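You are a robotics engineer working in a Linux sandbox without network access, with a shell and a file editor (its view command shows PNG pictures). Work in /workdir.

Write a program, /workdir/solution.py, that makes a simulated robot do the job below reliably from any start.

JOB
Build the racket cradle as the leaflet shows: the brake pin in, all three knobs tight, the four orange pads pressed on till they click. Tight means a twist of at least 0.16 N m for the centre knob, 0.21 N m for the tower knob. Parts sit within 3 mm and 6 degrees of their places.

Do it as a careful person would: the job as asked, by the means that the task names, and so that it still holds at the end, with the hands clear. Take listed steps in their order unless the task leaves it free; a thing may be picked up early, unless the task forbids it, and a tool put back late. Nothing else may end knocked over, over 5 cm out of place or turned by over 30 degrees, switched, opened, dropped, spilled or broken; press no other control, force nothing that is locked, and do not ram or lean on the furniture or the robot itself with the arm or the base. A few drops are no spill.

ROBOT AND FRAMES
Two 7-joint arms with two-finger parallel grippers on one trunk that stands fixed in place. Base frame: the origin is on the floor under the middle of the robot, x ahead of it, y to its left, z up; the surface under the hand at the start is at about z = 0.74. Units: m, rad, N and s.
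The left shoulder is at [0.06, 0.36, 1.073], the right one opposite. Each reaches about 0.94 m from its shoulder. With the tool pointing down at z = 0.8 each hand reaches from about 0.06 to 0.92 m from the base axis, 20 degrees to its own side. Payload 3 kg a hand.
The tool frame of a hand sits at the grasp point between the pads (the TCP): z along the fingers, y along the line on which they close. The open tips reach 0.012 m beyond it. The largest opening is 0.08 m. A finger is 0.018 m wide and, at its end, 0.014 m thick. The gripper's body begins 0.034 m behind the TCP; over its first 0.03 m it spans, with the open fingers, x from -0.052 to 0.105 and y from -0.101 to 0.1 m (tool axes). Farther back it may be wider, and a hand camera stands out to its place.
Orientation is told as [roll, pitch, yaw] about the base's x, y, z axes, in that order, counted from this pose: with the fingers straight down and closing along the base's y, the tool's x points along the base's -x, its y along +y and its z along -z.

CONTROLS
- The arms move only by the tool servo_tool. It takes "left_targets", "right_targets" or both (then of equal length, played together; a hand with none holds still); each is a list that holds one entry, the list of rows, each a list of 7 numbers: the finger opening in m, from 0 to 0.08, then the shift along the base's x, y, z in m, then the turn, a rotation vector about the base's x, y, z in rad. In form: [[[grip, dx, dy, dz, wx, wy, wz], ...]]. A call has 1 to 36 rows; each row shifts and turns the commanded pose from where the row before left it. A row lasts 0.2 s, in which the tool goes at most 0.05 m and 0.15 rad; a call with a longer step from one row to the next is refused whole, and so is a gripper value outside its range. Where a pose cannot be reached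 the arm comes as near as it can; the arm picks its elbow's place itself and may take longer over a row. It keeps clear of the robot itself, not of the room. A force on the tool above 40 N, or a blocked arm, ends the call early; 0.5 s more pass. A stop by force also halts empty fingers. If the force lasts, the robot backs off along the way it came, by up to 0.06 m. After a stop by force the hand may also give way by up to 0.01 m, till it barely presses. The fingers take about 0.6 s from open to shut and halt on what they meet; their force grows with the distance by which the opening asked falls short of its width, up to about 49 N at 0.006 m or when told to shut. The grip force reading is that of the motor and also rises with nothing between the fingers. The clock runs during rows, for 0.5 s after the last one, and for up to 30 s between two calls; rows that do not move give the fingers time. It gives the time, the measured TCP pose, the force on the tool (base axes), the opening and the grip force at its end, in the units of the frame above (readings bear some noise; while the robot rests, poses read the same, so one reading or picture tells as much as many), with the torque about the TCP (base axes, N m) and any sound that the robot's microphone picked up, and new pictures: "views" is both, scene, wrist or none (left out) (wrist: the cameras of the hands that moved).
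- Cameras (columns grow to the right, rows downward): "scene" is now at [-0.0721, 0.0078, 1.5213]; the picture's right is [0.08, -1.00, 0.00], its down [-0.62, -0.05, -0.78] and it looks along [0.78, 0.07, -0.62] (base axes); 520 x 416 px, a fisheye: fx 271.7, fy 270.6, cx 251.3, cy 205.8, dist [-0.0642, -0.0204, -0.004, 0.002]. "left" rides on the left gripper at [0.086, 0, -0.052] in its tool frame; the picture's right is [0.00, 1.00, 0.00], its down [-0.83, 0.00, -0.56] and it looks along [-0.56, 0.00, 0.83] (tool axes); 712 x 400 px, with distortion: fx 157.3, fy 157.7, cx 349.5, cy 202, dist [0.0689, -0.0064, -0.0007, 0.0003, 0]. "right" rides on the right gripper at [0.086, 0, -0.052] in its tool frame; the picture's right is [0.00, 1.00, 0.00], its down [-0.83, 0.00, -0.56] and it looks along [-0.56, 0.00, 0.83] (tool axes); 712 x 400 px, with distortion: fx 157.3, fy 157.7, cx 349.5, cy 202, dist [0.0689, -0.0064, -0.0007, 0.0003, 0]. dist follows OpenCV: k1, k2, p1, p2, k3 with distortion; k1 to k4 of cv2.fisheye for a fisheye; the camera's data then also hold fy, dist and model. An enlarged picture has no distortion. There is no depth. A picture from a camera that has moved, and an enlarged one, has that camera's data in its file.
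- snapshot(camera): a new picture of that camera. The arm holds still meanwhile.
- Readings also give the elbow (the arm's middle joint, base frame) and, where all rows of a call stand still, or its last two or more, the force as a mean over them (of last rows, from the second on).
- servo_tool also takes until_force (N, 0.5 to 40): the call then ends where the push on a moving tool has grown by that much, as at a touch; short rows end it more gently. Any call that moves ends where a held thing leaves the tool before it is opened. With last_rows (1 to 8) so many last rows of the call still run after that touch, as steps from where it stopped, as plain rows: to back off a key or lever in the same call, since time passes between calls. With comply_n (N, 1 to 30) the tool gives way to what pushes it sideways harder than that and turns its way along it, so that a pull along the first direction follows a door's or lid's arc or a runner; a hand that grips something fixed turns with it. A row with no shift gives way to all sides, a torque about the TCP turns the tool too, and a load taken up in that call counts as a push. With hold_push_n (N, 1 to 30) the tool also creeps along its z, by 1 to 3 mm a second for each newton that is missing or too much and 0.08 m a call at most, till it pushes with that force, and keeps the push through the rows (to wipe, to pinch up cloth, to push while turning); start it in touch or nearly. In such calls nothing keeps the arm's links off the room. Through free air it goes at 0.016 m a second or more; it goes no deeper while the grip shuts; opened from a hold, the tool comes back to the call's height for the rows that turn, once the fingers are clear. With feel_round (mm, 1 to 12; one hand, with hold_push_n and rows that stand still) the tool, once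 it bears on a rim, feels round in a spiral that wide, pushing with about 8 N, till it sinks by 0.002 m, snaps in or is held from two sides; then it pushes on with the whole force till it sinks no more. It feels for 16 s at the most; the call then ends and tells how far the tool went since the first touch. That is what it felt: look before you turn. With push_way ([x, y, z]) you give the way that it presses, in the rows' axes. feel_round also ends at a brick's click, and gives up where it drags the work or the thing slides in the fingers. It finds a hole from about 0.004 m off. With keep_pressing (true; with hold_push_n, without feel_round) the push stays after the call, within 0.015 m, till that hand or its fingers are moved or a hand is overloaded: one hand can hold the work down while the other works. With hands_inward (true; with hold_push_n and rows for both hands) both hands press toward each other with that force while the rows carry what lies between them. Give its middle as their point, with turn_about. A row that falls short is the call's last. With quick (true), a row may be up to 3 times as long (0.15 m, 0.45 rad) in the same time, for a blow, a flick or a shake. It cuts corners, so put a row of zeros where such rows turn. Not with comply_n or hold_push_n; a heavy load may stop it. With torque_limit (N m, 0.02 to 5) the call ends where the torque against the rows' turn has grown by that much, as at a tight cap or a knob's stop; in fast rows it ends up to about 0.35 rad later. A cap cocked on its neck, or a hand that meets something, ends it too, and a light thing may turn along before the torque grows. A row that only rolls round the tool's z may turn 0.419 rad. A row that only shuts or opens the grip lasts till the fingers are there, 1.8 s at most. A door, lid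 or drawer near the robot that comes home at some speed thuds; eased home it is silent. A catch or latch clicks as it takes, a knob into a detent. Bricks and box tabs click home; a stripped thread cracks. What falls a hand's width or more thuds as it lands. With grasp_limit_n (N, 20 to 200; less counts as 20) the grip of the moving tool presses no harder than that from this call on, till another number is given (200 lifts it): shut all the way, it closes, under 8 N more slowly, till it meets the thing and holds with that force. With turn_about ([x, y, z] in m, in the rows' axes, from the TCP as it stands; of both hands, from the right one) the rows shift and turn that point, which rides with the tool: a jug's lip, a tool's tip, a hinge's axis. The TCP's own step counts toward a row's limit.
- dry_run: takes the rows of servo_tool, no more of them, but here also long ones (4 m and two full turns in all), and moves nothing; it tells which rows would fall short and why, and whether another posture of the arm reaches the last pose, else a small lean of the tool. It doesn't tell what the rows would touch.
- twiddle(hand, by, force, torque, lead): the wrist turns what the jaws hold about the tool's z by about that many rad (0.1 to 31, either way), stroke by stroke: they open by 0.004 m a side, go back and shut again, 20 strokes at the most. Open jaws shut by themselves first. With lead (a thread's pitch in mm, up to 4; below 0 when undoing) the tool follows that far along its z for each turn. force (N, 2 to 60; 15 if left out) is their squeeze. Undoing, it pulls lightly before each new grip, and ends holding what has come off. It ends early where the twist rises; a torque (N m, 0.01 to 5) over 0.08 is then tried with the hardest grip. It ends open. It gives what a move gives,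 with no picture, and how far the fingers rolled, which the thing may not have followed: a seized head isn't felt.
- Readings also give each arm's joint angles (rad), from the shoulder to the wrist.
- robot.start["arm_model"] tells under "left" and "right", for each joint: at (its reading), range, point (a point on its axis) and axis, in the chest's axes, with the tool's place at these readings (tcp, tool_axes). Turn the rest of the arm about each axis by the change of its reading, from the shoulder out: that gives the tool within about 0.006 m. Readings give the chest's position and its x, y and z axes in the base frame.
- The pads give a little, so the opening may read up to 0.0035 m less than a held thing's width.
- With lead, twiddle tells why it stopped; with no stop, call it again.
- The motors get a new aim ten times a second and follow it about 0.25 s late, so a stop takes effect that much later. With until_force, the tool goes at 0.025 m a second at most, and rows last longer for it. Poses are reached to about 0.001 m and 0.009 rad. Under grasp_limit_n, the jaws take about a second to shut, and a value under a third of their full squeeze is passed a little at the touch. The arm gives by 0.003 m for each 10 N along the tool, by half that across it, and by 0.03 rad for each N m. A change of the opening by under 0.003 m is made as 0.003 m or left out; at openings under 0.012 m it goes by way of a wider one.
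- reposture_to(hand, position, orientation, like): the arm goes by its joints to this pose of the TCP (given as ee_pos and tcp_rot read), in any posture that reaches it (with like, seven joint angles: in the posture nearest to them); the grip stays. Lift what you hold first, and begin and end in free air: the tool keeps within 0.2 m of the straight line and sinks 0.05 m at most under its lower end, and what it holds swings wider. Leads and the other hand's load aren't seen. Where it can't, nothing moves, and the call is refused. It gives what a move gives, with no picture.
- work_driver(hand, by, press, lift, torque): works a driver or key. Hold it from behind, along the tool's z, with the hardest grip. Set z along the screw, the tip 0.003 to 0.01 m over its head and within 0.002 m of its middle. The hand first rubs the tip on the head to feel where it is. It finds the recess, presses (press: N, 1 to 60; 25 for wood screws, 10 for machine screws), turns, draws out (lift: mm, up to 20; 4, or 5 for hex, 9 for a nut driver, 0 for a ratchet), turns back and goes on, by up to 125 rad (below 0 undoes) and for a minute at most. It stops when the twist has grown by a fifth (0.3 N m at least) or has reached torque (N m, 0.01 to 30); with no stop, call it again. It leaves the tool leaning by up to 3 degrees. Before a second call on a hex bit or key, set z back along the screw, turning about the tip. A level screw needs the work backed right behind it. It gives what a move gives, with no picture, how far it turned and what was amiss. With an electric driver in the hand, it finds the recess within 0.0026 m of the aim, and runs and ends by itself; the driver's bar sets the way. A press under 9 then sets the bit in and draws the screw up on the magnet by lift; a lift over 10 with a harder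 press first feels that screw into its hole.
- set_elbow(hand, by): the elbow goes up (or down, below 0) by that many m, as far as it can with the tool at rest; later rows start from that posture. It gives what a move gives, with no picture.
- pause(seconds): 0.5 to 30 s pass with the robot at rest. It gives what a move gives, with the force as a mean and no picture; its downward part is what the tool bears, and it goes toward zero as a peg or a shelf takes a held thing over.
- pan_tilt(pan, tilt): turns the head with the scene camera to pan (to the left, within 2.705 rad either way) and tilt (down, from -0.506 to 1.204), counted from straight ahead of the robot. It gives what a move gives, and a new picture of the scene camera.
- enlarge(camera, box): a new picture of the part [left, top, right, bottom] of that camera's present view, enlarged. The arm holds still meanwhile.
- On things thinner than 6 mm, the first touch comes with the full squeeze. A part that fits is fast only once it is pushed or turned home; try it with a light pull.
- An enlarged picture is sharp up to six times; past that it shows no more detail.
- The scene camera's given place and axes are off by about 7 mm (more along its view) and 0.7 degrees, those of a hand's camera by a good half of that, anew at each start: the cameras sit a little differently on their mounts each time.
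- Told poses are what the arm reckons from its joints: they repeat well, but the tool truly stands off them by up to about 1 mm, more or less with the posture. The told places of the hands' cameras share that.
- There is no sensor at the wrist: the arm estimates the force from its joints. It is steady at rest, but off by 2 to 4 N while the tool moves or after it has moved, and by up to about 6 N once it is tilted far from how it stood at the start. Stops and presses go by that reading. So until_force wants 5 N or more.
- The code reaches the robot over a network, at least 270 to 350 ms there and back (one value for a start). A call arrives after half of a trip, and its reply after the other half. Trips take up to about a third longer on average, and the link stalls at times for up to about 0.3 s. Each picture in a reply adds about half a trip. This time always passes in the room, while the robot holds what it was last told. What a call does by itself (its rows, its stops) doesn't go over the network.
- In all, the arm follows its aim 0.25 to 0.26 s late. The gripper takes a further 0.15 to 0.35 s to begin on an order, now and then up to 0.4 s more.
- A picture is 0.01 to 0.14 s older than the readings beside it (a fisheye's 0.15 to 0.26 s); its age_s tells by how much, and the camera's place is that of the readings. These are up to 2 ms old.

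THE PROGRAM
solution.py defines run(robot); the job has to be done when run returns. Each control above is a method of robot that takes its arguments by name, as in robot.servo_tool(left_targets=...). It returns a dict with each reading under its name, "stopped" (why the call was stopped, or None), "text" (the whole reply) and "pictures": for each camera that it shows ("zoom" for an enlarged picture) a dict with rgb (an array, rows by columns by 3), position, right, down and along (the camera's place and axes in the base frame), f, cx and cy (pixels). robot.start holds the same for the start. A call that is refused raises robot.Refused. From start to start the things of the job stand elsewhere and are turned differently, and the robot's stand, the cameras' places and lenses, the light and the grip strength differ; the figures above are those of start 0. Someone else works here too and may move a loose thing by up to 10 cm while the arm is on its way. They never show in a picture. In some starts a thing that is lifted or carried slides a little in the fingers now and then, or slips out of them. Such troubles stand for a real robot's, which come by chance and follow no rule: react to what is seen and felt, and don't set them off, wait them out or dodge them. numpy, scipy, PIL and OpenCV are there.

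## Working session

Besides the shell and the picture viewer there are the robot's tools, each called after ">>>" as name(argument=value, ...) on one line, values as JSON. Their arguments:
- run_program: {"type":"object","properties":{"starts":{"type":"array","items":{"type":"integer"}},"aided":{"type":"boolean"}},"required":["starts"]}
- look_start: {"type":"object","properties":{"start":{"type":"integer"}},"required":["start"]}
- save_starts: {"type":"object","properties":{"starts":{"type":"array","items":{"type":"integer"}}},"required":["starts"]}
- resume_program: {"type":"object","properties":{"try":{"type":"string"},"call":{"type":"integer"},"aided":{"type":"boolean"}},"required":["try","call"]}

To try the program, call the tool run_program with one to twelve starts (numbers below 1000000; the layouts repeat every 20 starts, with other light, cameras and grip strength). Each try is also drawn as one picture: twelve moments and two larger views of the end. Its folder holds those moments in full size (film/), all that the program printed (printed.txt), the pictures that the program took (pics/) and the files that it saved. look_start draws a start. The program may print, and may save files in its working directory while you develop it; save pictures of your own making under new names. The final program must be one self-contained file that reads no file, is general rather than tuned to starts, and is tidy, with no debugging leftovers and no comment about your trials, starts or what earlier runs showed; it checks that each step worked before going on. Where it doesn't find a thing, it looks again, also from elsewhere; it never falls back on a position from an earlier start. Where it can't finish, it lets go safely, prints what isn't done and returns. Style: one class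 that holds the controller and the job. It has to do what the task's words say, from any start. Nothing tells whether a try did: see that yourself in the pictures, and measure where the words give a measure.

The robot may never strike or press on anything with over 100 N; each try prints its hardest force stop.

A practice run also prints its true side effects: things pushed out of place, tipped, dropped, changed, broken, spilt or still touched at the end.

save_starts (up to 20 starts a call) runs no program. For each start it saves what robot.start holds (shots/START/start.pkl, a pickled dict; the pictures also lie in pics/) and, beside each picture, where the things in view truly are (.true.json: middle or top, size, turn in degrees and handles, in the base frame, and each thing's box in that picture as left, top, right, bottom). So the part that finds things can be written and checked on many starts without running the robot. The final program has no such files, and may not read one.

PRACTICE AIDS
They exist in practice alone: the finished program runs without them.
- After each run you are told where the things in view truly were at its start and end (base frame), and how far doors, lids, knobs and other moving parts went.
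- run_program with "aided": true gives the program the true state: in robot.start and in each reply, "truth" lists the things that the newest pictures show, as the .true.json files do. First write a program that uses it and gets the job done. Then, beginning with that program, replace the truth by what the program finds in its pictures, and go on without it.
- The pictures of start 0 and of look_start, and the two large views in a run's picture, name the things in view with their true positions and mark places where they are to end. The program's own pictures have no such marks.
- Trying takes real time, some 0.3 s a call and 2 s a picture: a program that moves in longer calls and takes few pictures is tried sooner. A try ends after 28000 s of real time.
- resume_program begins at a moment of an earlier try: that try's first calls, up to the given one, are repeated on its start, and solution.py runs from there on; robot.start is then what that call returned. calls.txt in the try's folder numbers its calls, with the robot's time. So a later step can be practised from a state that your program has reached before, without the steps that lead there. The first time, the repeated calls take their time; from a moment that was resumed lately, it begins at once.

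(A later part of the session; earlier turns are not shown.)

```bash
        return min(self.hands, key=lambda hand: norm((point - hand.chain.points[1])[:2]) - 120 * (hand is self.busy))

    def of(self, kind):
        return [thing for thing in self.things if thing.kind == kind]

    def loose(self, kind=None):
        return [thing for thing in self.things if thing.kind in PARTS and not thing.carrier and kind in (None, thing.kind)]

    def without(self, *gone):
        return [thing for thing in self.things if not any(thing is other for other in gone)]

    def notice(self, view, wanted=PARTS):
        """Follows the loose parts that the view shows, and looks for those that are not where they were."""
        for thing in self.loose():
            others = self.without(thing)
            if shown_share(view, thing, others) > 0.75:
                trial = copied(thing)
                refine([view], trial, [4, 4, 0.4, 0.003, 0.003, 0.1], reaches_for(view, trial, 3), others)
                thing.score = rate([view], trial, others)
                thing.pose = trial.pose if thing.score > SURE else thing.pose
        for least, kind in itertools.product((0.62, SURE), PARTS):
            doubtful = [thing for thing in self.loose(kind) if thing.score < SURE]
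            if len(self.of(kind)) - len(doubtful) < SHAPES[kind].count and (kind in wanted or least > SURE):
                known = self.without(*(thing for thing in self.loose() if thing.score < SURE))
                self.things += detect(view, kind, known, self.bounds + [[-20], [20]], least)
                ranked = sorted(self.loose(kind), key=lambda thing: thing.score)
                self.things = self.without(*ranked[:max(0, len(self.of(kind)) - SHAPES[kind].count)])

    def overlook(self, point, offset=(-70, 0, 390), wanted=PARTS):
        view = self.look(self.hand_near(point), np.r_[point[:2], TABLE + 10], np.array(offset), 215)
        self.notice(view, wanted)
        return view

    def search(self, kind):
        """Looks the table over, place by place and from several sides, until a loose part of the kind turns up."""
        middle = centre(self.base)
        places = [self.lost_at] + [centre(tray) for tray in self.things if tray.kind in TRAYS]
        places += [middle + (x, y, 0) for y in (0, -280, 280, -560, 520) for x in (-60, 220)]
        for offset, place in itertools.product([(-70, 0, 340), (0, 110, 260), (0, -110, 260)], places):
            if any(thing.score > SURE for thing in self.loose(kind)):
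                return
            if (place[:2] > self.bounds[0] - 50).all() and (place[:2] < self.bounds[1]).all():
                self.overlook(place, offset, [kind])
        raise LookupError(f'no {kind} is to be seen on the table')

    def inspect(self, hand, part):
        """Measures a loose part in two close views; a part of its kind nearby stands in if it has been moved."""
        kind, radius, point = part.kind, part.shape.radius, centre(part)
        height = max(150, 1.3 * radius + 40) * UP
        lying = 0.8 < lean(part.pose) < 2.4
        side = 75 * unit(part.pose[:3, 2] * (1, 1, 0)) if lying else 45 * unit(self.tool(hand)[:3, 1] * (1, 1, 0))
        views = [self.look(hand, point, height + side, radius + 60)]
        self.notice(views[0], [kind])
        others = self.without(part)
        rivals = [copied(part)] + detect(views[0], kind, others, point[:2] + [[-radius - 15], [radius + 15]], 0.25)
        views.append(self.look(hand, point, height - side, radius + 60))
        best = max(rivals, key=lambda rival: settle(views, rival, others))
        if kind == 'pad':
            find_hole_end(views, best)
            settle(views, best, others, 1.5)
        self.things = others
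        if best.score < 0.3:
            self.lost_at = point
            self.notice(views[1], [kind])
            raise RuntimeError(f'the {kind} is not where it was')
        part.pose, part.score = best.pose, max(best.score, SURE + 0.05)
        self.things.append(part)

    def survey(self):
        """Finds the table, what stands on it and the parts, and calibrates both cameras."""
        self.lost_at = None
        views = []
        for hand, place in ((self.right, (400, -300, 1110)), (self.left, (400, 200, 1110))):
            self.travel(hand, frame(place, FINGERS_DOWN))
            views.append(self.picture(hand))
        self.base = self.find_fixture('base', views, self.bounds)
        self.lost_at = middle = centre(self.base)
        self.bounds = table_bounds(views, self.base)
        for hand, view in zip((self.right, self.left), views):
            hand.tint = table_tint(view, self.bounds + [[20], [-20]])
            view.masks = colour_masks(view, hand.tint)
        trays = [self.find_fixture(kind, views, np.where(keep, self.bounds, middle[1]))
                 for kind, keep in zip(TRAYS, ([[1, 0], [1, 1]], [[1, 1], [1, 0]]))]
        view = self.look(self.left, middle + (150, 0, -30), np.array([-150, 0, 400]), 330)
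        self.things += detect(view, 'bar', self.things, self.bounds, 0.5)[:1]
        self.things += find_leaflet(view, self.things, self.bounds)[:1]
        for hand, tray in zip(self.hands, trays):
            self.calibrate(hand, tray)

    def find_fixture(self, kind, views, bounds):
        """Takes the best match in the views; while there is none, looks from further places."""
        views = list(views)
        for place in [(560, 100, 1110), (560, -250, 1110), (560, 380, 1110), None]:
            found = [thing for view in views for thing in detect(view, kind, self.without(*self.of(kind)), bounds, 0.35)]
            if found:
                self.things.append(max(found, key=lambda thing: thing.score))
                return self.things[-1]
            if place:
                hand = self.hand_near(np.array(place))
                self.travel(hand, frame(place, FINGERS_DOWN))
                views = [self.picture(hand)]
        raise LookupError(f'the {kind} is not to be seen')

    def calibrate(self, hand, tray):
        """Finds how the camera sits on the hand from the parts on a tray, seen with the hand turned several ways."""
        wanted = [kind for kind in PARTS if (kind in ('arm', 'support')) == (hand is self.left) and kind != 'bar']
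        first = self.look(hand, centre(tray), np.array([-70, 0, 390]), 215)
        hand.tint = table_tint(first, self.bounds + [[20], [-20]])
        first.masks = colour_masks(first, hand.tint)
        settle([first], tray, self.things, 10)
        self.notice(first, wanted)
        marks = [thing for thing in self.loose() if thing.kind in wanted and thing.score > 0.6 and lean(thing.pose) < 0.02]
        place, ground, views = np.r_[min(centre(tray)[0], 740), centre(tray)[1], 900], self.ground(hand, 10), [first]
        for yaw in np.array([0, 0.8, 1.9, -1.7]) * (1 if hand is self.right else -1):
            if self.posture_for(hand, frame(place, tool_axes(yaw)), ground):
                self.travel(hand, frame(place, tool_axes(yaw)))
                views.append(self.picture(hand, np.r_[place[:2], TABLE], 125))
                big = [thing for thing in marks if thing.shape.radius > 30] or marks
                hand.mount = fit_mount(views, big, hand.mount, [18, 14, 10, 7, 5, 4])
                hand.mount = fit_mount(views, marks, hand.mount, [5, 4, 3, 2, 2])
        settle([first], tray, self.things, 6)
        self.notice(first, wanted)

    # Planning

    def plan(self, part, seats, slack, holds=None, others=None, grips=None):
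        """The cheapest way for one hand to take the part to one of the seats, or None.

        The hand may let go up to slack mm above the seat where it has no room further down.
        """
        heights = height_map(self.without(part) if others is None else others)
        grips = grips or grips_of(part, holds or HOLDS[part.kind], heights)
        if not grips:
            return None
        takes = np.array([grip.tool for grip in grips])
        puts = seats[None] @ (inverse(part.pose) @ takes)[:, None]
        costs = np.array([np.array([grip.cost for grip in grips])[:, None] + 1.5 * slant(puts) + self.effort(hand, puts)
                          + self.effort(hand, takes)[:, None] + 0.5 * (hand is not self.busy) for hand in self.hands])
        grounds = [[self.ground(hand, margin, heights) for margin in (5, 2)] for hand in self.hands]
        known = {}

        def room(side, tool, grip, least):
            """How far the hand must stay above the pose, and what that costs; None if it can't get there."""
            key = side, grip.opening, grip.width, least, (np.round(tool, 2) + 0).tobytes()
            if key not in known:
                points = apply(tool, hand_points(grip.opening, grip.width))
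                rises = [max(0, 1.2 + overlap(ground, points)) for ground in grounds[side]]
                cost, rise = min((0.6 * index + 0.08 * rise + BLOCKED * (rise > least), rise) for index, rise in enumerate(rises))
                fits = cost < BLOCKED and self.posture_for(self.hands[side], shifted(tool, rise * UP), grounds[side][0])
                known[key] = (cost, rise) if fits else None
            return known[key]

        best = None
        for index in np.argsort(costs, axis=None)[:4000]:
            side, which, seat = np.unravel_index(index, costs.shape)
            cost, grip = costs[side, which, seat], grips[which]
            if cost > (best.cost - 0.05 if best else BLOCKED) or len(known) > 500:
                break
            end = room(side, puts[which, seat], grip, slack)
            if end and (not best or cost + end[0] < best.cost) and room(side, grip.tool, grip, 2):
                best = Record(cost=cost + end[0], hand=self.hands[side], grip=grip, seat=seats[seat], early=end[1])
        return best

    @staticmethod
    def effort(hand, tools):
        """A cost for poses far out or with the camera turned away from the shoulder; huge where out of reach."""
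        reach = stretch(hand.chain, tools)
        facing = (unit((hand.chain.points[1] - tools[..., :3, 3])[..., :2]) * unit(tools[..., :2, 0])).sum(-1)
        barred = (reach > LONGEST_STRETCH) | (slant(tools) > 0.9)
        return np.maximum(reach - 660, 0) / 60 + 0.15 * np.arccos(np.clip(facing, -1, 1)) + 2 * BLOCKED * barred

    def free_spots(self, part, toward):
        """Clear, level places between the trays, the best for a stop on the way to a point first."""
        heights = height_map(self.without(part))
        room = min(part.shape.radius, 100) + 22
        level = (widened(heights, room) + widened(-heights, room) < 1) & (heights < TABLE + 10)
        spots = np.argwhere(level[::10, ::10]) * 10 * CELL + MAP_CORNER
        sides = sorted(centre(tray)[1] for tray in self.things if tray.kind in TRAYS)
        spots = spots[(spots[:, 0] > max(self.bounds[0, 0] + room + 20, 290)) & (spots[:, 1] > sides[0] - 80)
                      & (spots[:, 1] < sides[1] + 80)]
        far = np.max([norm(spots - hand.chain.points[1, :2]) for hand in self.hands], 0)
        costs = norm(spots - centre(part)[:2]) + 0.5 * norm(spots - toward[:2]) + 4 * np.maximum(far - 740, 0)
        chosen = []
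        for spot in spots[np.argsort(costs)]:
            if len(chosen) < 9 and all(norm(spot - other) > 70 for other in chosen):
                chosen.append(spot)
        return chosen

    def stopover(self, part, seats):
        """A plan that puts the part down on the table where it can be taken better, or at least more upright."""
        shape, others = part.shape, self.without(part)
        grips = grips_of(part, HOLDS[part.kind], height_map(others))
        roll = rot(0, 0, np.arctan2(*part.pose[2, :2]) if is_round(part.kind) and 0.25 < lean(part.pose) < 2.9 else 0)
        turns = likenesses(part.kind)[:, :3, :3]
        rests = [(rest, period) for rest, period in shape.rests if part.kind != 'pin' or abs(rest[2, 2]) < 0.01]
        for (rest, period), spot in itertools.product(rests if grips else [], self.free_spots(part, seats[0, :3, 3])):
            for yaw in np.arange(0, max(period, 0.1), np.pi / 6):
                axes = rot(0, 0, yaw) @ rest
                for tips in ([(0, 0, 0)], 0.27 * np.r_[np.eye(3)[:2], -np.eye(3)[:2]]):
                    places = np.array([resting(shape, axes @ rot(*tip) @ roll @ turn, spot, others)
                                       for tip in tips for turn in turns])
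                    plan = self.plan(part, places, 2, others=others, grips=grips)
                    if plan:
                        break
                there = copied(part, pose=resting(shape, axes, spot, others))
                if plan and (lean(there.pose) < lean(part.pose) - 0.8
                             or self.plan(there, seats, FITS[part.kind][2], others=others)):
                    return plan
        return None

    # Handling

    def take(self, part, plan):
        """Grips the part as planned, after a last look at it from between the fingers."""
        hand, grip = plan.hand, plan.grip
        hand.opening = grip.opening
        lead = max(55, 10 + overlap(self.ground(hand, 6), apply(grip.tool, hand_points(grip.opening))))
        self.travel(hand, shifted(grip.tool, lead * UP))
        view, others, seen = self.picture(hand, centre(part), part.shape.radius + 15), self.without(part), copied(part)
        refine([view], seen, [2, 2, 0.5, 0.001, 0.001, 0.001], reaches_for(view, seen, 2.5), others)
        if shown_share(view, seen, others) > 0.3 and agreement(view, seen, others) < 0.25:
            part.score = 0.0
            raise RuntimeError(f'the {part.kind} has moved')
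        goal = shifted(grip.tool, (centre(seen) - centre(part)) * (1, 1, 0))
        part.pose = shifted(part.pose, goal[:3, 3] - grip.tool[:3, 3])
        if self.feel_down(hand, shifted(goal, 10 * UP), step=5) > 2.5 or self.feel_down(hand, goal, step=2.5) > 2.5:
            self.lift(hand, 50)
            raise RuntimeError(f'the fingers met something above the {part.kind}')
        self.jaws(hand, 0)
        if abs(self.width(hand) + 1.5 - grip.width) > 4:
            self.jaws(hand, grip.opening)
            self.lift(hand, 50)
            raise RuntimeError(f'the fingers missed the {part.kind}')
        grasp = inverse(self.tool(hand)) @ part.pose
        line = grasp[:3, :3] @ part.pose[:3, :3].T @ goal[:3, 1]
        grasp = turned(grasp, swing(line, Y), apply(grasp, grip.point))
        hand.grasp = shifted(grasp, -apply(grasp, grip.point)[1] * Y)
        hand.held, hand.held_width, hand.room = part, self.width(hand), grip.opening
        self.things = others

    def let_go(self, hand, away=45):
        """Opens the fingers and lifts them clear; the part is taken to stay where it was held."""
        part, hand.held = hand.held, None
        part.pose = self.tool(hand) @ hand.grasp
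        self.things.append(part)
        self.jaws(hand, hand.room)
        self.lift(hand, away)
        return part

    def measure_grasp(self, hand):
        """Finds how the part sits in the fingers now; it may have slid or swung about the line between the pads."""
        part, tool = hand.held, self.tool(hand)
        view = self.picture(hand, apply(tool @ hand.grasp, part.shape.middle), min(part.shape.radius + 8, 110))
        view.screens = view.screens[:1]
        trials = [(0, 0, 0, 0)] + [(0.06, x, z, turn) for x, z, turn in
                                   [(0, 4, 0), (0, 8, 0), (4, 0, 0), (-4, 0, 0), (0, -4, 0), (0, 0, 0.12), (0, 0, -0.12),
                                    (0, 0, 0.3), (0, 0, -0.3)]]
        best, best_score = part.pose, 0.3
        for handicap, x, z, turn in trials:
            trial = copied(part, pose=tool @ shifted(turned(hand.grasp, turn * Y, np.zeros(3)), (x, 0, z)), carrier=hand)
            doubt = [3, 0.5, 3, 0.02, 0.1, 0.02] if handicap else [1, 0.4, 1, 0.01, 0.03, 0.01]
            refine([view], trial, doubt, reaches_for(view, trial, 2.5 if handicap else 1.5), axes=tool[:3, :3])
            score = agreement(view, trial, []) - handicap
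            if score > best_score:
                best, best_score = trial.pose, score
            if best_score > 0.62:
                break
        hand.grasp = inverse(tool) @ best

    def put_down(self, part, plan):
        """Takes the part to a place on the table."""
        hand = plan.hand
        self.take(part, plan)
        self.lift(hand, 15)
        self.travel(hand, shifted(plan.seat @ inverse(hand.grasp), 30 * UP))
        self.measure_grasp(hand)
        self.set_down(hand, shifted(plan.seat, plan.early * UP))

    def set_down(self, hand, pose):
        goal = pose @ inverse(hand.grasp)
        floor = overlap(self.ground(hand, 2), apply(goal, hand_points(hand.room, hand.held_width)))
        self.feel_down(hand, shifted(goal, max(8, floor + 1) * UP), step=5)
        self.feel_down(hand, shifted(goal, max(-1, floor + 0.5) * UP), force=6, step=1.5)
        self.let_go(hand)

    def carry_along(self, thing, pose):
        """Gives a thing of the cradle a new pose, and moves all that sits on it."""
        for other in self.things:
            if other.carrier is thing:
                self.carry_along(other, pose @ inverse(thing.pose) @ other.pose)
        thing.pose = pose

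    def track(self, view, thing, doubt):
        """Measures a thing of the cradle anew, if the view bears it out."""
        others, trial = self.without(thing), copied(thing)
        refine([view], trial, [doubt, doubt, 0.3, 0.004, 0.004, doubt / 120], reaches_for(view, trial, doubt + 1), others)
        seen = agreement(view, trial, others) > 0.35
        if seen:
            self.carry_along(thing, trial.pose)
        return seen

    def find_cradle(self, hand):
        """Measures the base and the bar on it from above; if they have been moved, finds them again."""
        for offset in ((-40, 0, 260), (-70, 0, 390), (-70, 100, 390)):
            view = self.look(hand, centre(self.base), np.array(offset), 0.75 * offset[2])
            if not self.track(view, self.base, 6):
                found = detect(view, 'base', self.loose(), self.bounds, 0.3)
                if not found:
                    continue
                self.carry_along(self.base, found[0].pose)
            for bar in self.of('bar'):
                if bar.carrier:
                    self.track(view, bar, 5)
            return
        raise LookupError('the base is not to be seen')

    def insert(self, hand, carrier, seat, early):
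        """Lowers the held part onto its rod or into its hole and lets go; the seat is given in the carrier's frame."""
        entry, short, slack = FITS[hand.held.kind]

        def above(height):
            return shifted(carrier.pose @ seat @ inverse(hand.grasp), height * UP)

        self.aim_at(hand, carrier, shifted(carrier.pose @ seat, entry * UP)[:3, 3], above(entry + 25))
        for _ in range(3):
            self.travel(hand, above(entry + 22))
            self.measure_grasp(hand)
            blocked = overlap(self.ground(hand, 2), apply(above(0), hand_points(hand.room, hand.held_width))) + 1
            if blocked > short + slack + 4 or not self.posture_for(hand, above(short), self.ground(hand, 2)):
                raise RuntimeError(f'the {hand.held.kind} has slid too far in the fingers')
            end = max(blocked, short - 2)
            self.move(hand, above(entry + 14), step=6)
            self.feel_down(hand, above(entry + 5), step=3)
            left = self.feel_down(hand, above(end), step=2) + end
            if left > max(end, short) + 3:
                self.play(hand, [self.tool(hand)] * 2, hold_push_n=8, feel_round=4, push_way=[0, 0, -1])
                left = self.tool(hand)[2, 3] - above(0)[2, 3]
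                if end + 3 < left < entry - 3:
                    left = self.feel_down(hand, shifted(self.tool(hand), (end - left) * UP), force=10, step=2) + end
            if left <= max(end, short) + 3:
                part = self.let_go(hand, max(20, entry - 10))
                part.carrier = carrier
                return part
            self.lift(hand, entry + 15 - left)
            self.aim_at(hand, carrier, shifted(carrier.pose @ seat, entry * UP)[:3, 3], above(entry + 25))
        raise RuntimeError(f'the {hand.held.kind} does not go on')

    def aim_at(self, hand, carrier, point, hover):
        """Measures the carrier with the hand as it will stand over the point, but drawn back so that the point shows."""
        ground, points = self.ground(hand, 10), self.outline_points(hand)
        back = -unit(hover[:3, 0] * (1, 1, 0))
        for by, up in ((50, 15), (25, 30), (0, 30)) if hover[2, 0] > -0.3 else ((-40, 60), (0, 50)):
            pose = shifted(hover, by * back + up * UP)
            pose = shifted(pose, np.clip(10 + overlap(ground, apply(pose, points)), 0, 100) * UP)
            if self.posture_for(hand, pose, ground):
                break
        for _ in range(2):
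            self.travel(hand, pose)
            before = carrier.pose
            if self.track(self.picture(hand, point - 15 * UP, 110 if carrier is self.base else 60), carrier, 2):
                return
            self.find_cradle(hand)
            change = carrier.pose @ inverse(before)
            pose, point = change @ pose, apply(change, point)

    def height_over(self, hand, part, seat):
        """Looks at a part on its rod and tells how far it stands above its seat; None if it isn't there."""
        others, entry = self.without(part), FITS[part.kind][0]
        outward = unit((seat[:3, 3] - centre(self.base) - (1, 0, 0)) * (1, 1, 0))
        for side in (cross(UP, outward), outward, -cross(UP, outward)):
            view = self.look(hand, apply(seat, part.shape.middle), 130 * UP + 85 * side, max(part.shape.radius + 25, 60))
            self.track(view, part.carrier, 2)
            trials = [copied(part, pose=shifted(seat, height * UP)) for height in np.arange(0, entry + 4, 2.0)]
            best = max(trials, key=lambda trial: edge_support(view, trial, others, 2.0)[0] / len(trial.shape.edges))
            refine([view], best, [0.8, 0.8, 3, 0.02, 0.02, 0.3 if is_round(part.kind) else 0.03],
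                   reaches_for(view, best, 2), others)
            if rate([view], best, others) > SURE and norm((best.pose - seat)[:2, 3]) < 3:
                part.pose = best.pose
                return best.pose[2, 3] - seat[2, 3]
        return None

    def from_above(self, point, opening, sweep=(0,)):
        """A hand and an upright pose at a point in which it has room, also when turned by the angles of the sweep."""
        options = []
        for hand in self.hands:
            ground = self.ground(hand, 2)
            for yaw in np.arange(24) * np.pi / 12:
                tools = np.array([frame(point, tool_axes(yaw + angle)) for angle in sweep])
                points = np.vstack([apply(tool, hand_points(opening)) for tool in tools])
                rise = max(0, overlap(ground, points) + 1)
                cost = rise + max(0, overlap(widened(ground, 4), points)) / 20 + self.effort(hand, tools).max()
                options.append((cost + (hand is not self.busy), rise, hand, tools, ground))
        for cost, rise, hand, tools, ground in sorted(options, key=lambda option: option[0]):
            if cost < 20 and all(self.posture_for(hand, tool, ground) for tool in tools):
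                return hand, shifted(tools[0], rise * UP)
        raise RuntimeError('no hand has room there')

    def press(self, part, force):
        """Presses a part down its rod with the shut fingertips; tells whether it clicked."""
        top = apply(part.pose, PRESS_POINTS[part.kind])
        hand, tool = self.from_above(top + 14 * UP, 0)
        hand.opening = 0.0
        self.travel(hand, shifted(tool, 15 * UP))
        self.feel_down(hand, tool, step=4)
        reply = self.play(hand, poses_between(self.tool(hand), shifted(tool, -25 * UP), step=1), until_force=force)
        self.lift(hand, 30)
        return 'click' in reply['text']

    def tighten(self, knob):
        """Runs a knob down its thread until the twist rises."""
        grip = 2 * knob.shape.corners[:, 0].max() + 10
        hand, tool = self.from_above(apply(knob.pose, (0, 0, 16)), grip, (0, -0.7, -1.4))
        hand.opening = grip
        self.travel(hand, shifted(tool, 25 * UP))
        self.feel_down(hand, shifted(tool, 10 * UP), step=4)
        self.feel_down(hand, tool, step=2.5)
        tight = False
        for _ in range(3):
            reply = self.call('twiddle', hand=hand.name, by=31, force=20, torque=TIGHT, lead=1.5)
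            hand.opening = self.width(hand)
            tight = 'torque asked for' in reply['text']
            if tight:
                break
            self.move(hand, frame(self.tool(hand)[:3, 3], tool[:3, :3]))
        self.lift(hand, 25)
        return tight

    # The job

    def fetch(self, kind, carrier, seat):
        """Gets a part of the kind into a hand, held so that it can go to its seat."""
        slack, short = FITS[kind][2], FITS[kind][1]
        for _ in range(6):
            seats = shifted(carrier.pose @ seat, short * UP) @ likenesses(kind)
            self.search(kind)
            parts = [part for part in self.loose(kind) if part.score > SURE]
            plans = [self.plan(part, seats, slack) for part in parts]
            index = min(range(len(parts)), key=lambda i: plans[i].cost if plans[i] else BLOCKED + lean(parts[i].pose))
            part = parts[index]
            self.inspect(plans[index].hand if plans[index] else self.hand_near(centre(part)), part)
            plan = self.plan(part, seats, slack)
            if plan:
                self.take(part, plan)
                self.lift(plan.hand, 15)
                return plan
            plan = self.stopover(part, seats)
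            if not plan:
                raise RuntimeError(f'no way is found to take the {kind}')
            self.put_down(part, plan)
        raise RuntimeError(f'the {kind} could not be brought to hand')

    def mount(self, kind, carrier, place, yaw=0.0):
        """Puts a part on its seat, given in the frame of the thing that carries it, and makes sure that it sits."""
        seat = frame(place, rot(0, 0, yaw))
        for _ in range(8):
            try:
                plan = self.fetch(kind, carrier, seat)
                chosen = frame(place, carrier.pose[:3, :3].T @ plan.seat[:3, :3])
                part = self.insert(plan.hand, carrier, chosen, plan.early)
                if self.secure(plan.hand, part, chosen):
                    return part
            except RuntimeError as setback:
                print(f'{kind}: {setback}; trying again')
                self.recover()
        raise LookupError(f'the {kind} could not be put on')

    def secure(self, hand, part, seat):
        """Checks that a part sits on its seat, and presses or screws it home as its kind needs."""
        fast = part.kind not in ('pad', 'centre knob', 'tower knob')
        for attempt in range(5):
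            height = self.height_over(self.busy or hand, part, part.carrier.pose @ seat)
            if height is None:
                self.lost_at, self.things = centre(part), self.without(part)
                return False
            if fast and height < 1.6:
                return True
            if height > FITS[part.kind][0] - 3 or attempt == 4:
                break
            if part.kind.endswith('knob'):
                fast = self.tighten(part)
            else:
                self.press(part, 12 + 6 * attempt if part.kind != 'pad' else 25 + 4 * attempt)
                fast = True
        part.carrier, part.score = None, 1.0
        return False

    def recover(self):
        """Puts down what a hand still holds and lifts the hand clear."""
        for hand in self.hands:
            try:
                if hand.held:
                    part = hand.held
                    part.pose = self.tool(hand) @ hand.grasp
                    spot = self.free_spots(part, centre(self.base))[0]
                    pose = resting(part.shape, part.pose[:3, :3], spot, self.things)
                    self.travel(hand, shifted(pose @ inverse(hand.grasp), 40 * UP))
                    self.set_down(hand, pose)
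            except RuntimeError as setback:
                print(setback)

    def steps(self):
        """The leaflet's steps in their order: each names a part, finds what carries it and gives its seat there."""
        def base():
            return self.base

        def bar():
            return self.of('bar')[0]

        steps = [('ring', base, (0, 0, 40), 0), ('bar', base, (0, 0, 49), 0), ('pin', base, (55, 0, 22), 0),
                 ('centre knob', base, (0, 0, 61), 0)]
        for kind, x, z in (('block', 149, 12), ('arm', 160, 62), ('support', 160, 72), ('tower knob', 160, 84)):
            steps += [(kind, bar, (x, 0, z), 0), (kind, bar, (-x, 0, z), HALF_TURN)]
        return steps + [('pad', lambda i=i: self.of('arm')[i], (-66.4, y, 40.6), 0) for i in (0, 1) for y in (-88.5, 88.5)]

    def build(self):
        steps = self.steps()
        try:
            self.survey()
            self.find_cradle(self.busy)
            while steps:
                kind, carrier, place, yaw = steps[0]
                self.mount(kind, carrier(), place, yaw)
                steps.pop(0)
        except (LookupError, RuntimeError, self.robot.Refused) as trouble:
            print(f'Stopped: {trouble}. Not done: {", ".join(step[0] for step in steps)}.')
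            self.recover()
        if self.busy:
            self.park(self.busy)
        if not steps:
            print('The cradle is built.')


def run(robot):
    CradleBuilder(robot).build()
E
python3 - <<'E'
p='/workdir/src/e_reach.py'; s=open(p).read()
s=s.replace('''

def is_round''','''PRESS_POINTS = {'ring': (18, 0, 9), 'bar': (25, 0, 12), 'pin': (0, 0, 57), 'block': (0, 0, 50), 'arm': (-11, 0, 10),
                'support': (-11, 0, 12), 'pad': (0, 0, 27)}


def is_round''')
open(p,'w').write(s)
E
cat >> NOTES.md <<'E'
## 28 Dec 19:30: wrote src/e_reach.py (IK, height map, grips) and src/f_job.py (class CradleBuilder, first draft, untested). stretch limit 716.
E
```

```text
11:10 grip 170.1 [0.4365, 0.1512, 0.8219] [0.004, 0.004, 2.599] F [0.0, -1.8, 0.4] T [0.12, 0.08, 0.08] w 0.0344 48.8 False []
12:11 cw 172.4 [0.4341, 0.1508, 0.8216] [0.002, 0.007, 0.855] F [-0.9, -3.3, 0.8] T [0.2, -0.01, 0.22] w 0.0344 48.6 True ['stopped in row 5 (right hand): the torque grew by the amount asked; the commanded pose is now the measured one']
14:13 cw 174.7 [0.4343, 0.1535, 0.8213] [0.002, 0.005, -1.148] F [0.3, 5.7, -0.6] T [0.01, -0.03, 0.11] w 0.0344 48.6 False []
16:15 twiddle 241.0 [0.4346, 0.1511, 0.8178] [0.009, -0.005, -1.325] F [-1.2, -0.8, -0.1] T [0.14, -0.1, 0.15] w 0.0538 0.1 False ['fingers rolled: 15.882', 'strokes: 6']
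20:17 twiddle 280.9 [0.4358, 0.1521, 0.8168] [-0.002, 0.0, 0.172] F [-1.3, -0.3, -0.1] T [0.04, -0.03, 0.11] w 0.0538 0.0 True ['fingers rolled: 5.568', 'strokes: 4', 'stopped: the twist at the wrist rose to the torque asked for']
```

```bash
cd /workdir && ls -la . src dev runs && wc -l src/*.py
```

```text
.:
total 88
drwxr-xr-x  8 agent agent  4096 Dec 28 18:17 .
drwxr-xr-x 22 root  root   4096 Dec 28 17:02 ..
-rw-r--r--  1 agent agent 47487 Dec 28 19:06 build.py
drwxr-xr-x  3 agent agent  4096 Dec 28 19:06 dev
drwxr-xr-x  2 agent agent  4096 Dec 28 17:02 pics
drwxr-xr-x 24 agent agent  4096 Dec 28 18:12 runs
drwxr-xr-x 22 agent agent  4096 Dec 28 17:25 shots
-rw-r--r--  1 agent agent  2241 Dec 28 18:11 solution.py
drwxr-xr-x  2 agent agent  4096 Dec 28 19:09 src
drwxr-xr-x  3 agent agent  4096 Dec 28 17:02 start0

dev:
total 4828
drwxr-xr-x 3 agent agent    4096 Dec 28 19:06 .
drwxr-xr-x 8 agent agent    4096 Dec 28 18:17 ..
drwxr-xr-x 2 agent agent    4096 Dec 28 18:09 __pycache__
-rw-r--r-- 1 agent agent 4775262 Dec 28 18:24 colours.pkl
-rw-r--r-- 1 agent agent     408 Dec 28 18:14 ds.py
-rw-r--r-- 1 agent agent    2486 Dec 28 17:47 exp_head.py
-rw-r--r-- 1 agent agent   14774 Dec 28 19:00 fixtures.pkl
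-rw-r--r-- 1 agent agent    3466 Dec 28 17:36 g0.py
-rw-r--r-- 1 agent agent    1355 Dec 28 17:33 kin.py
-rw-r--r-- 1 agent agent    1325 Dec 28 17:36 m1.py
-rw-r--r-- 1 agent agent    1080 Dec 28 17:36 m2.py
-rw-r--r-- 1 agent agent    1993 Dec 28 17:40 m3.py
-rw-r--r-- 1 agent agent    2486 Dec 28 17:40 m4.py
-rw-r--r-- 1 agent agent    1250 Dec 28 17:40 m5.py
-rw-r--r-- 1 agent agent    1635 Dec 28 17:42 m6.py
-rw-r--r-- 1 agent agent    2155 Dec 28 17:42 m7.py
-rw-r--r-- 1 agent agent    3008 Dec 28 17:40 meas.py
-rw-r--r-- 1 agent agent    4807 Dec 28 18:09 mo.py
-rw-r--r-- 1 agent agent   28419 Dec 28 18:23 mounts.pkl
-rw-r--r-- 1 agent agent    1642 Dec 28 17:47 rb.py
-rw-r--r-- 1 agent agent     649 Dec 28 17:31 sheet.py
-rw-r--r-- 1 agent agent    1294 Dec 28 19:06 t1.py
-rw-r--r-- 1 agent agent    1020 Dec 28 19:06 t2.py
-rw-r--r-- 1 agent agent    2273 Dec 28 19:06 t3.py
-rw-r--r-- 1 agent agent    2322 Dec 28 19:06 t4.py
-rw-r--r-- 1 agent agent     949 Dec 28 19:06 t5.py
-rw-r--r-- 1 agent agent    1352 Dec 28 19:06 t6.py
-rw-r--r-- 1 agent agent     683 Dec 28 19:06 t7.py
-rw-r--r-- 1 agent agent    1480 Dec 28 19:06 t8.py
-rw-r--r-- 1 agent agent     985 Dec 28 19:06 t9.py
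-rw-r--r-- 1 agent agent     260 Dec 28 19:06 truth.py
-rw-r--r-- 1 agent agent    2668 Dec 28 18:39 vis.py

runs:
total 96
drwxr-xr-x 24 agent agent 4096 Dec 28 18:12 .
drwxr-xr-x  8 agent agent 4096 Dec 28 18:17 ..
drwxr-xr-x  4 agent agent 4096 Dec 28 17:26 002_start0
drwxr-xr-x  4 agent agent 4096 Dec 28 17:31 003_start0
drwxr-xr-x  4 agent agent 4096 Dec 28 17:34 004_start0
drwxr-xr-x  4 agent agent 4096 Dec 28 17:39 005_start0
drwxr-xr-x  4 agent agent 4096 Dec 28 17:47 006_start0
drwxr-xr-x  4 agent agent 4096 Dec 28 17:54 007_start0
drwxr-xr-x  4 agent agent 4096 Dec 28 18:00 008_start0
drwxr-xr-x  4 agent agent 4096 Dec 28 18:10 009_start0
drwxr-xr-x  4 agent agent 4096 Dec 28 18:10 009_start10
drwxr-xr-x  4 agent agent 4096 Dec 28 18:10 009_start4
drwxr-xr-x  4 agent agent 4096 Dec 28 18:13 010_start1
drwxr-xr-x  4 agent agent 4096 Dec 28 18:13 010_start11
drwxr-xr-x  4 agent agent 4096 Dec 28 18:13 010_start13
drwxr-xr-x  4 agent agent 4096 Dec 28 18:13 010_start15
drwxr-xr-x  4 agent agent 4096 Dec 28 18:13 010_start17
drwxr-xr-x  4 agent agent 4096 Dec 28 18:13 010_start2
drwxr-xr-x  4 agent agent 4096 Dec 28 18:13 010_start3
drwxr-xr-x  4 agent agent 4096 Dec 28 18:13 010_start5
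drwxr-xr-x  4 agent agent 4096 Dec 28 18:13 010_start6
drwxr-xr-x  4 agent agent 4096 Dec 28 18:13 010_start7
drwxr-xr-x  4 agent agent 4096 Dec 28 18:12 010_start8
drwxr-xr-x  4 agent agent 4096 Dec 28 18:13 010_start9

src:
total 104
drwxr-xr-x 2 agent agent  4096 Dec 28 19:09 .
drwxr-xr-x 8 agent agent  4096 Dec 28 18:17 ..
-rw-r--r-- 1 agent agent  6587 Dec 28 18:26 a_geometry.py
-rw-r--r-- 1 agent agent  6748 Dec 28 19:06 b_models.py
-rw-r--r-- 1 agent agent  7753 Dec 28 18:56 c_edges.py
-rw-r--r-- 1 agent agent 16068 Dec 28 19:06 d_finding.py
-rw-r--r-- 1 agent agent 10508 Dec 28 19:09 e_reach.py
-rw-r--r-- 1 agent agent 41509 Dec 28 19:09 f_job.py
  173 src/a_geometry.py
  128 src/b_models.py
  148 src/c_edges.py
  292 src/d_finding.py
  202 src/e_reach.py
  751 src/f_job.py
 1694 total
```

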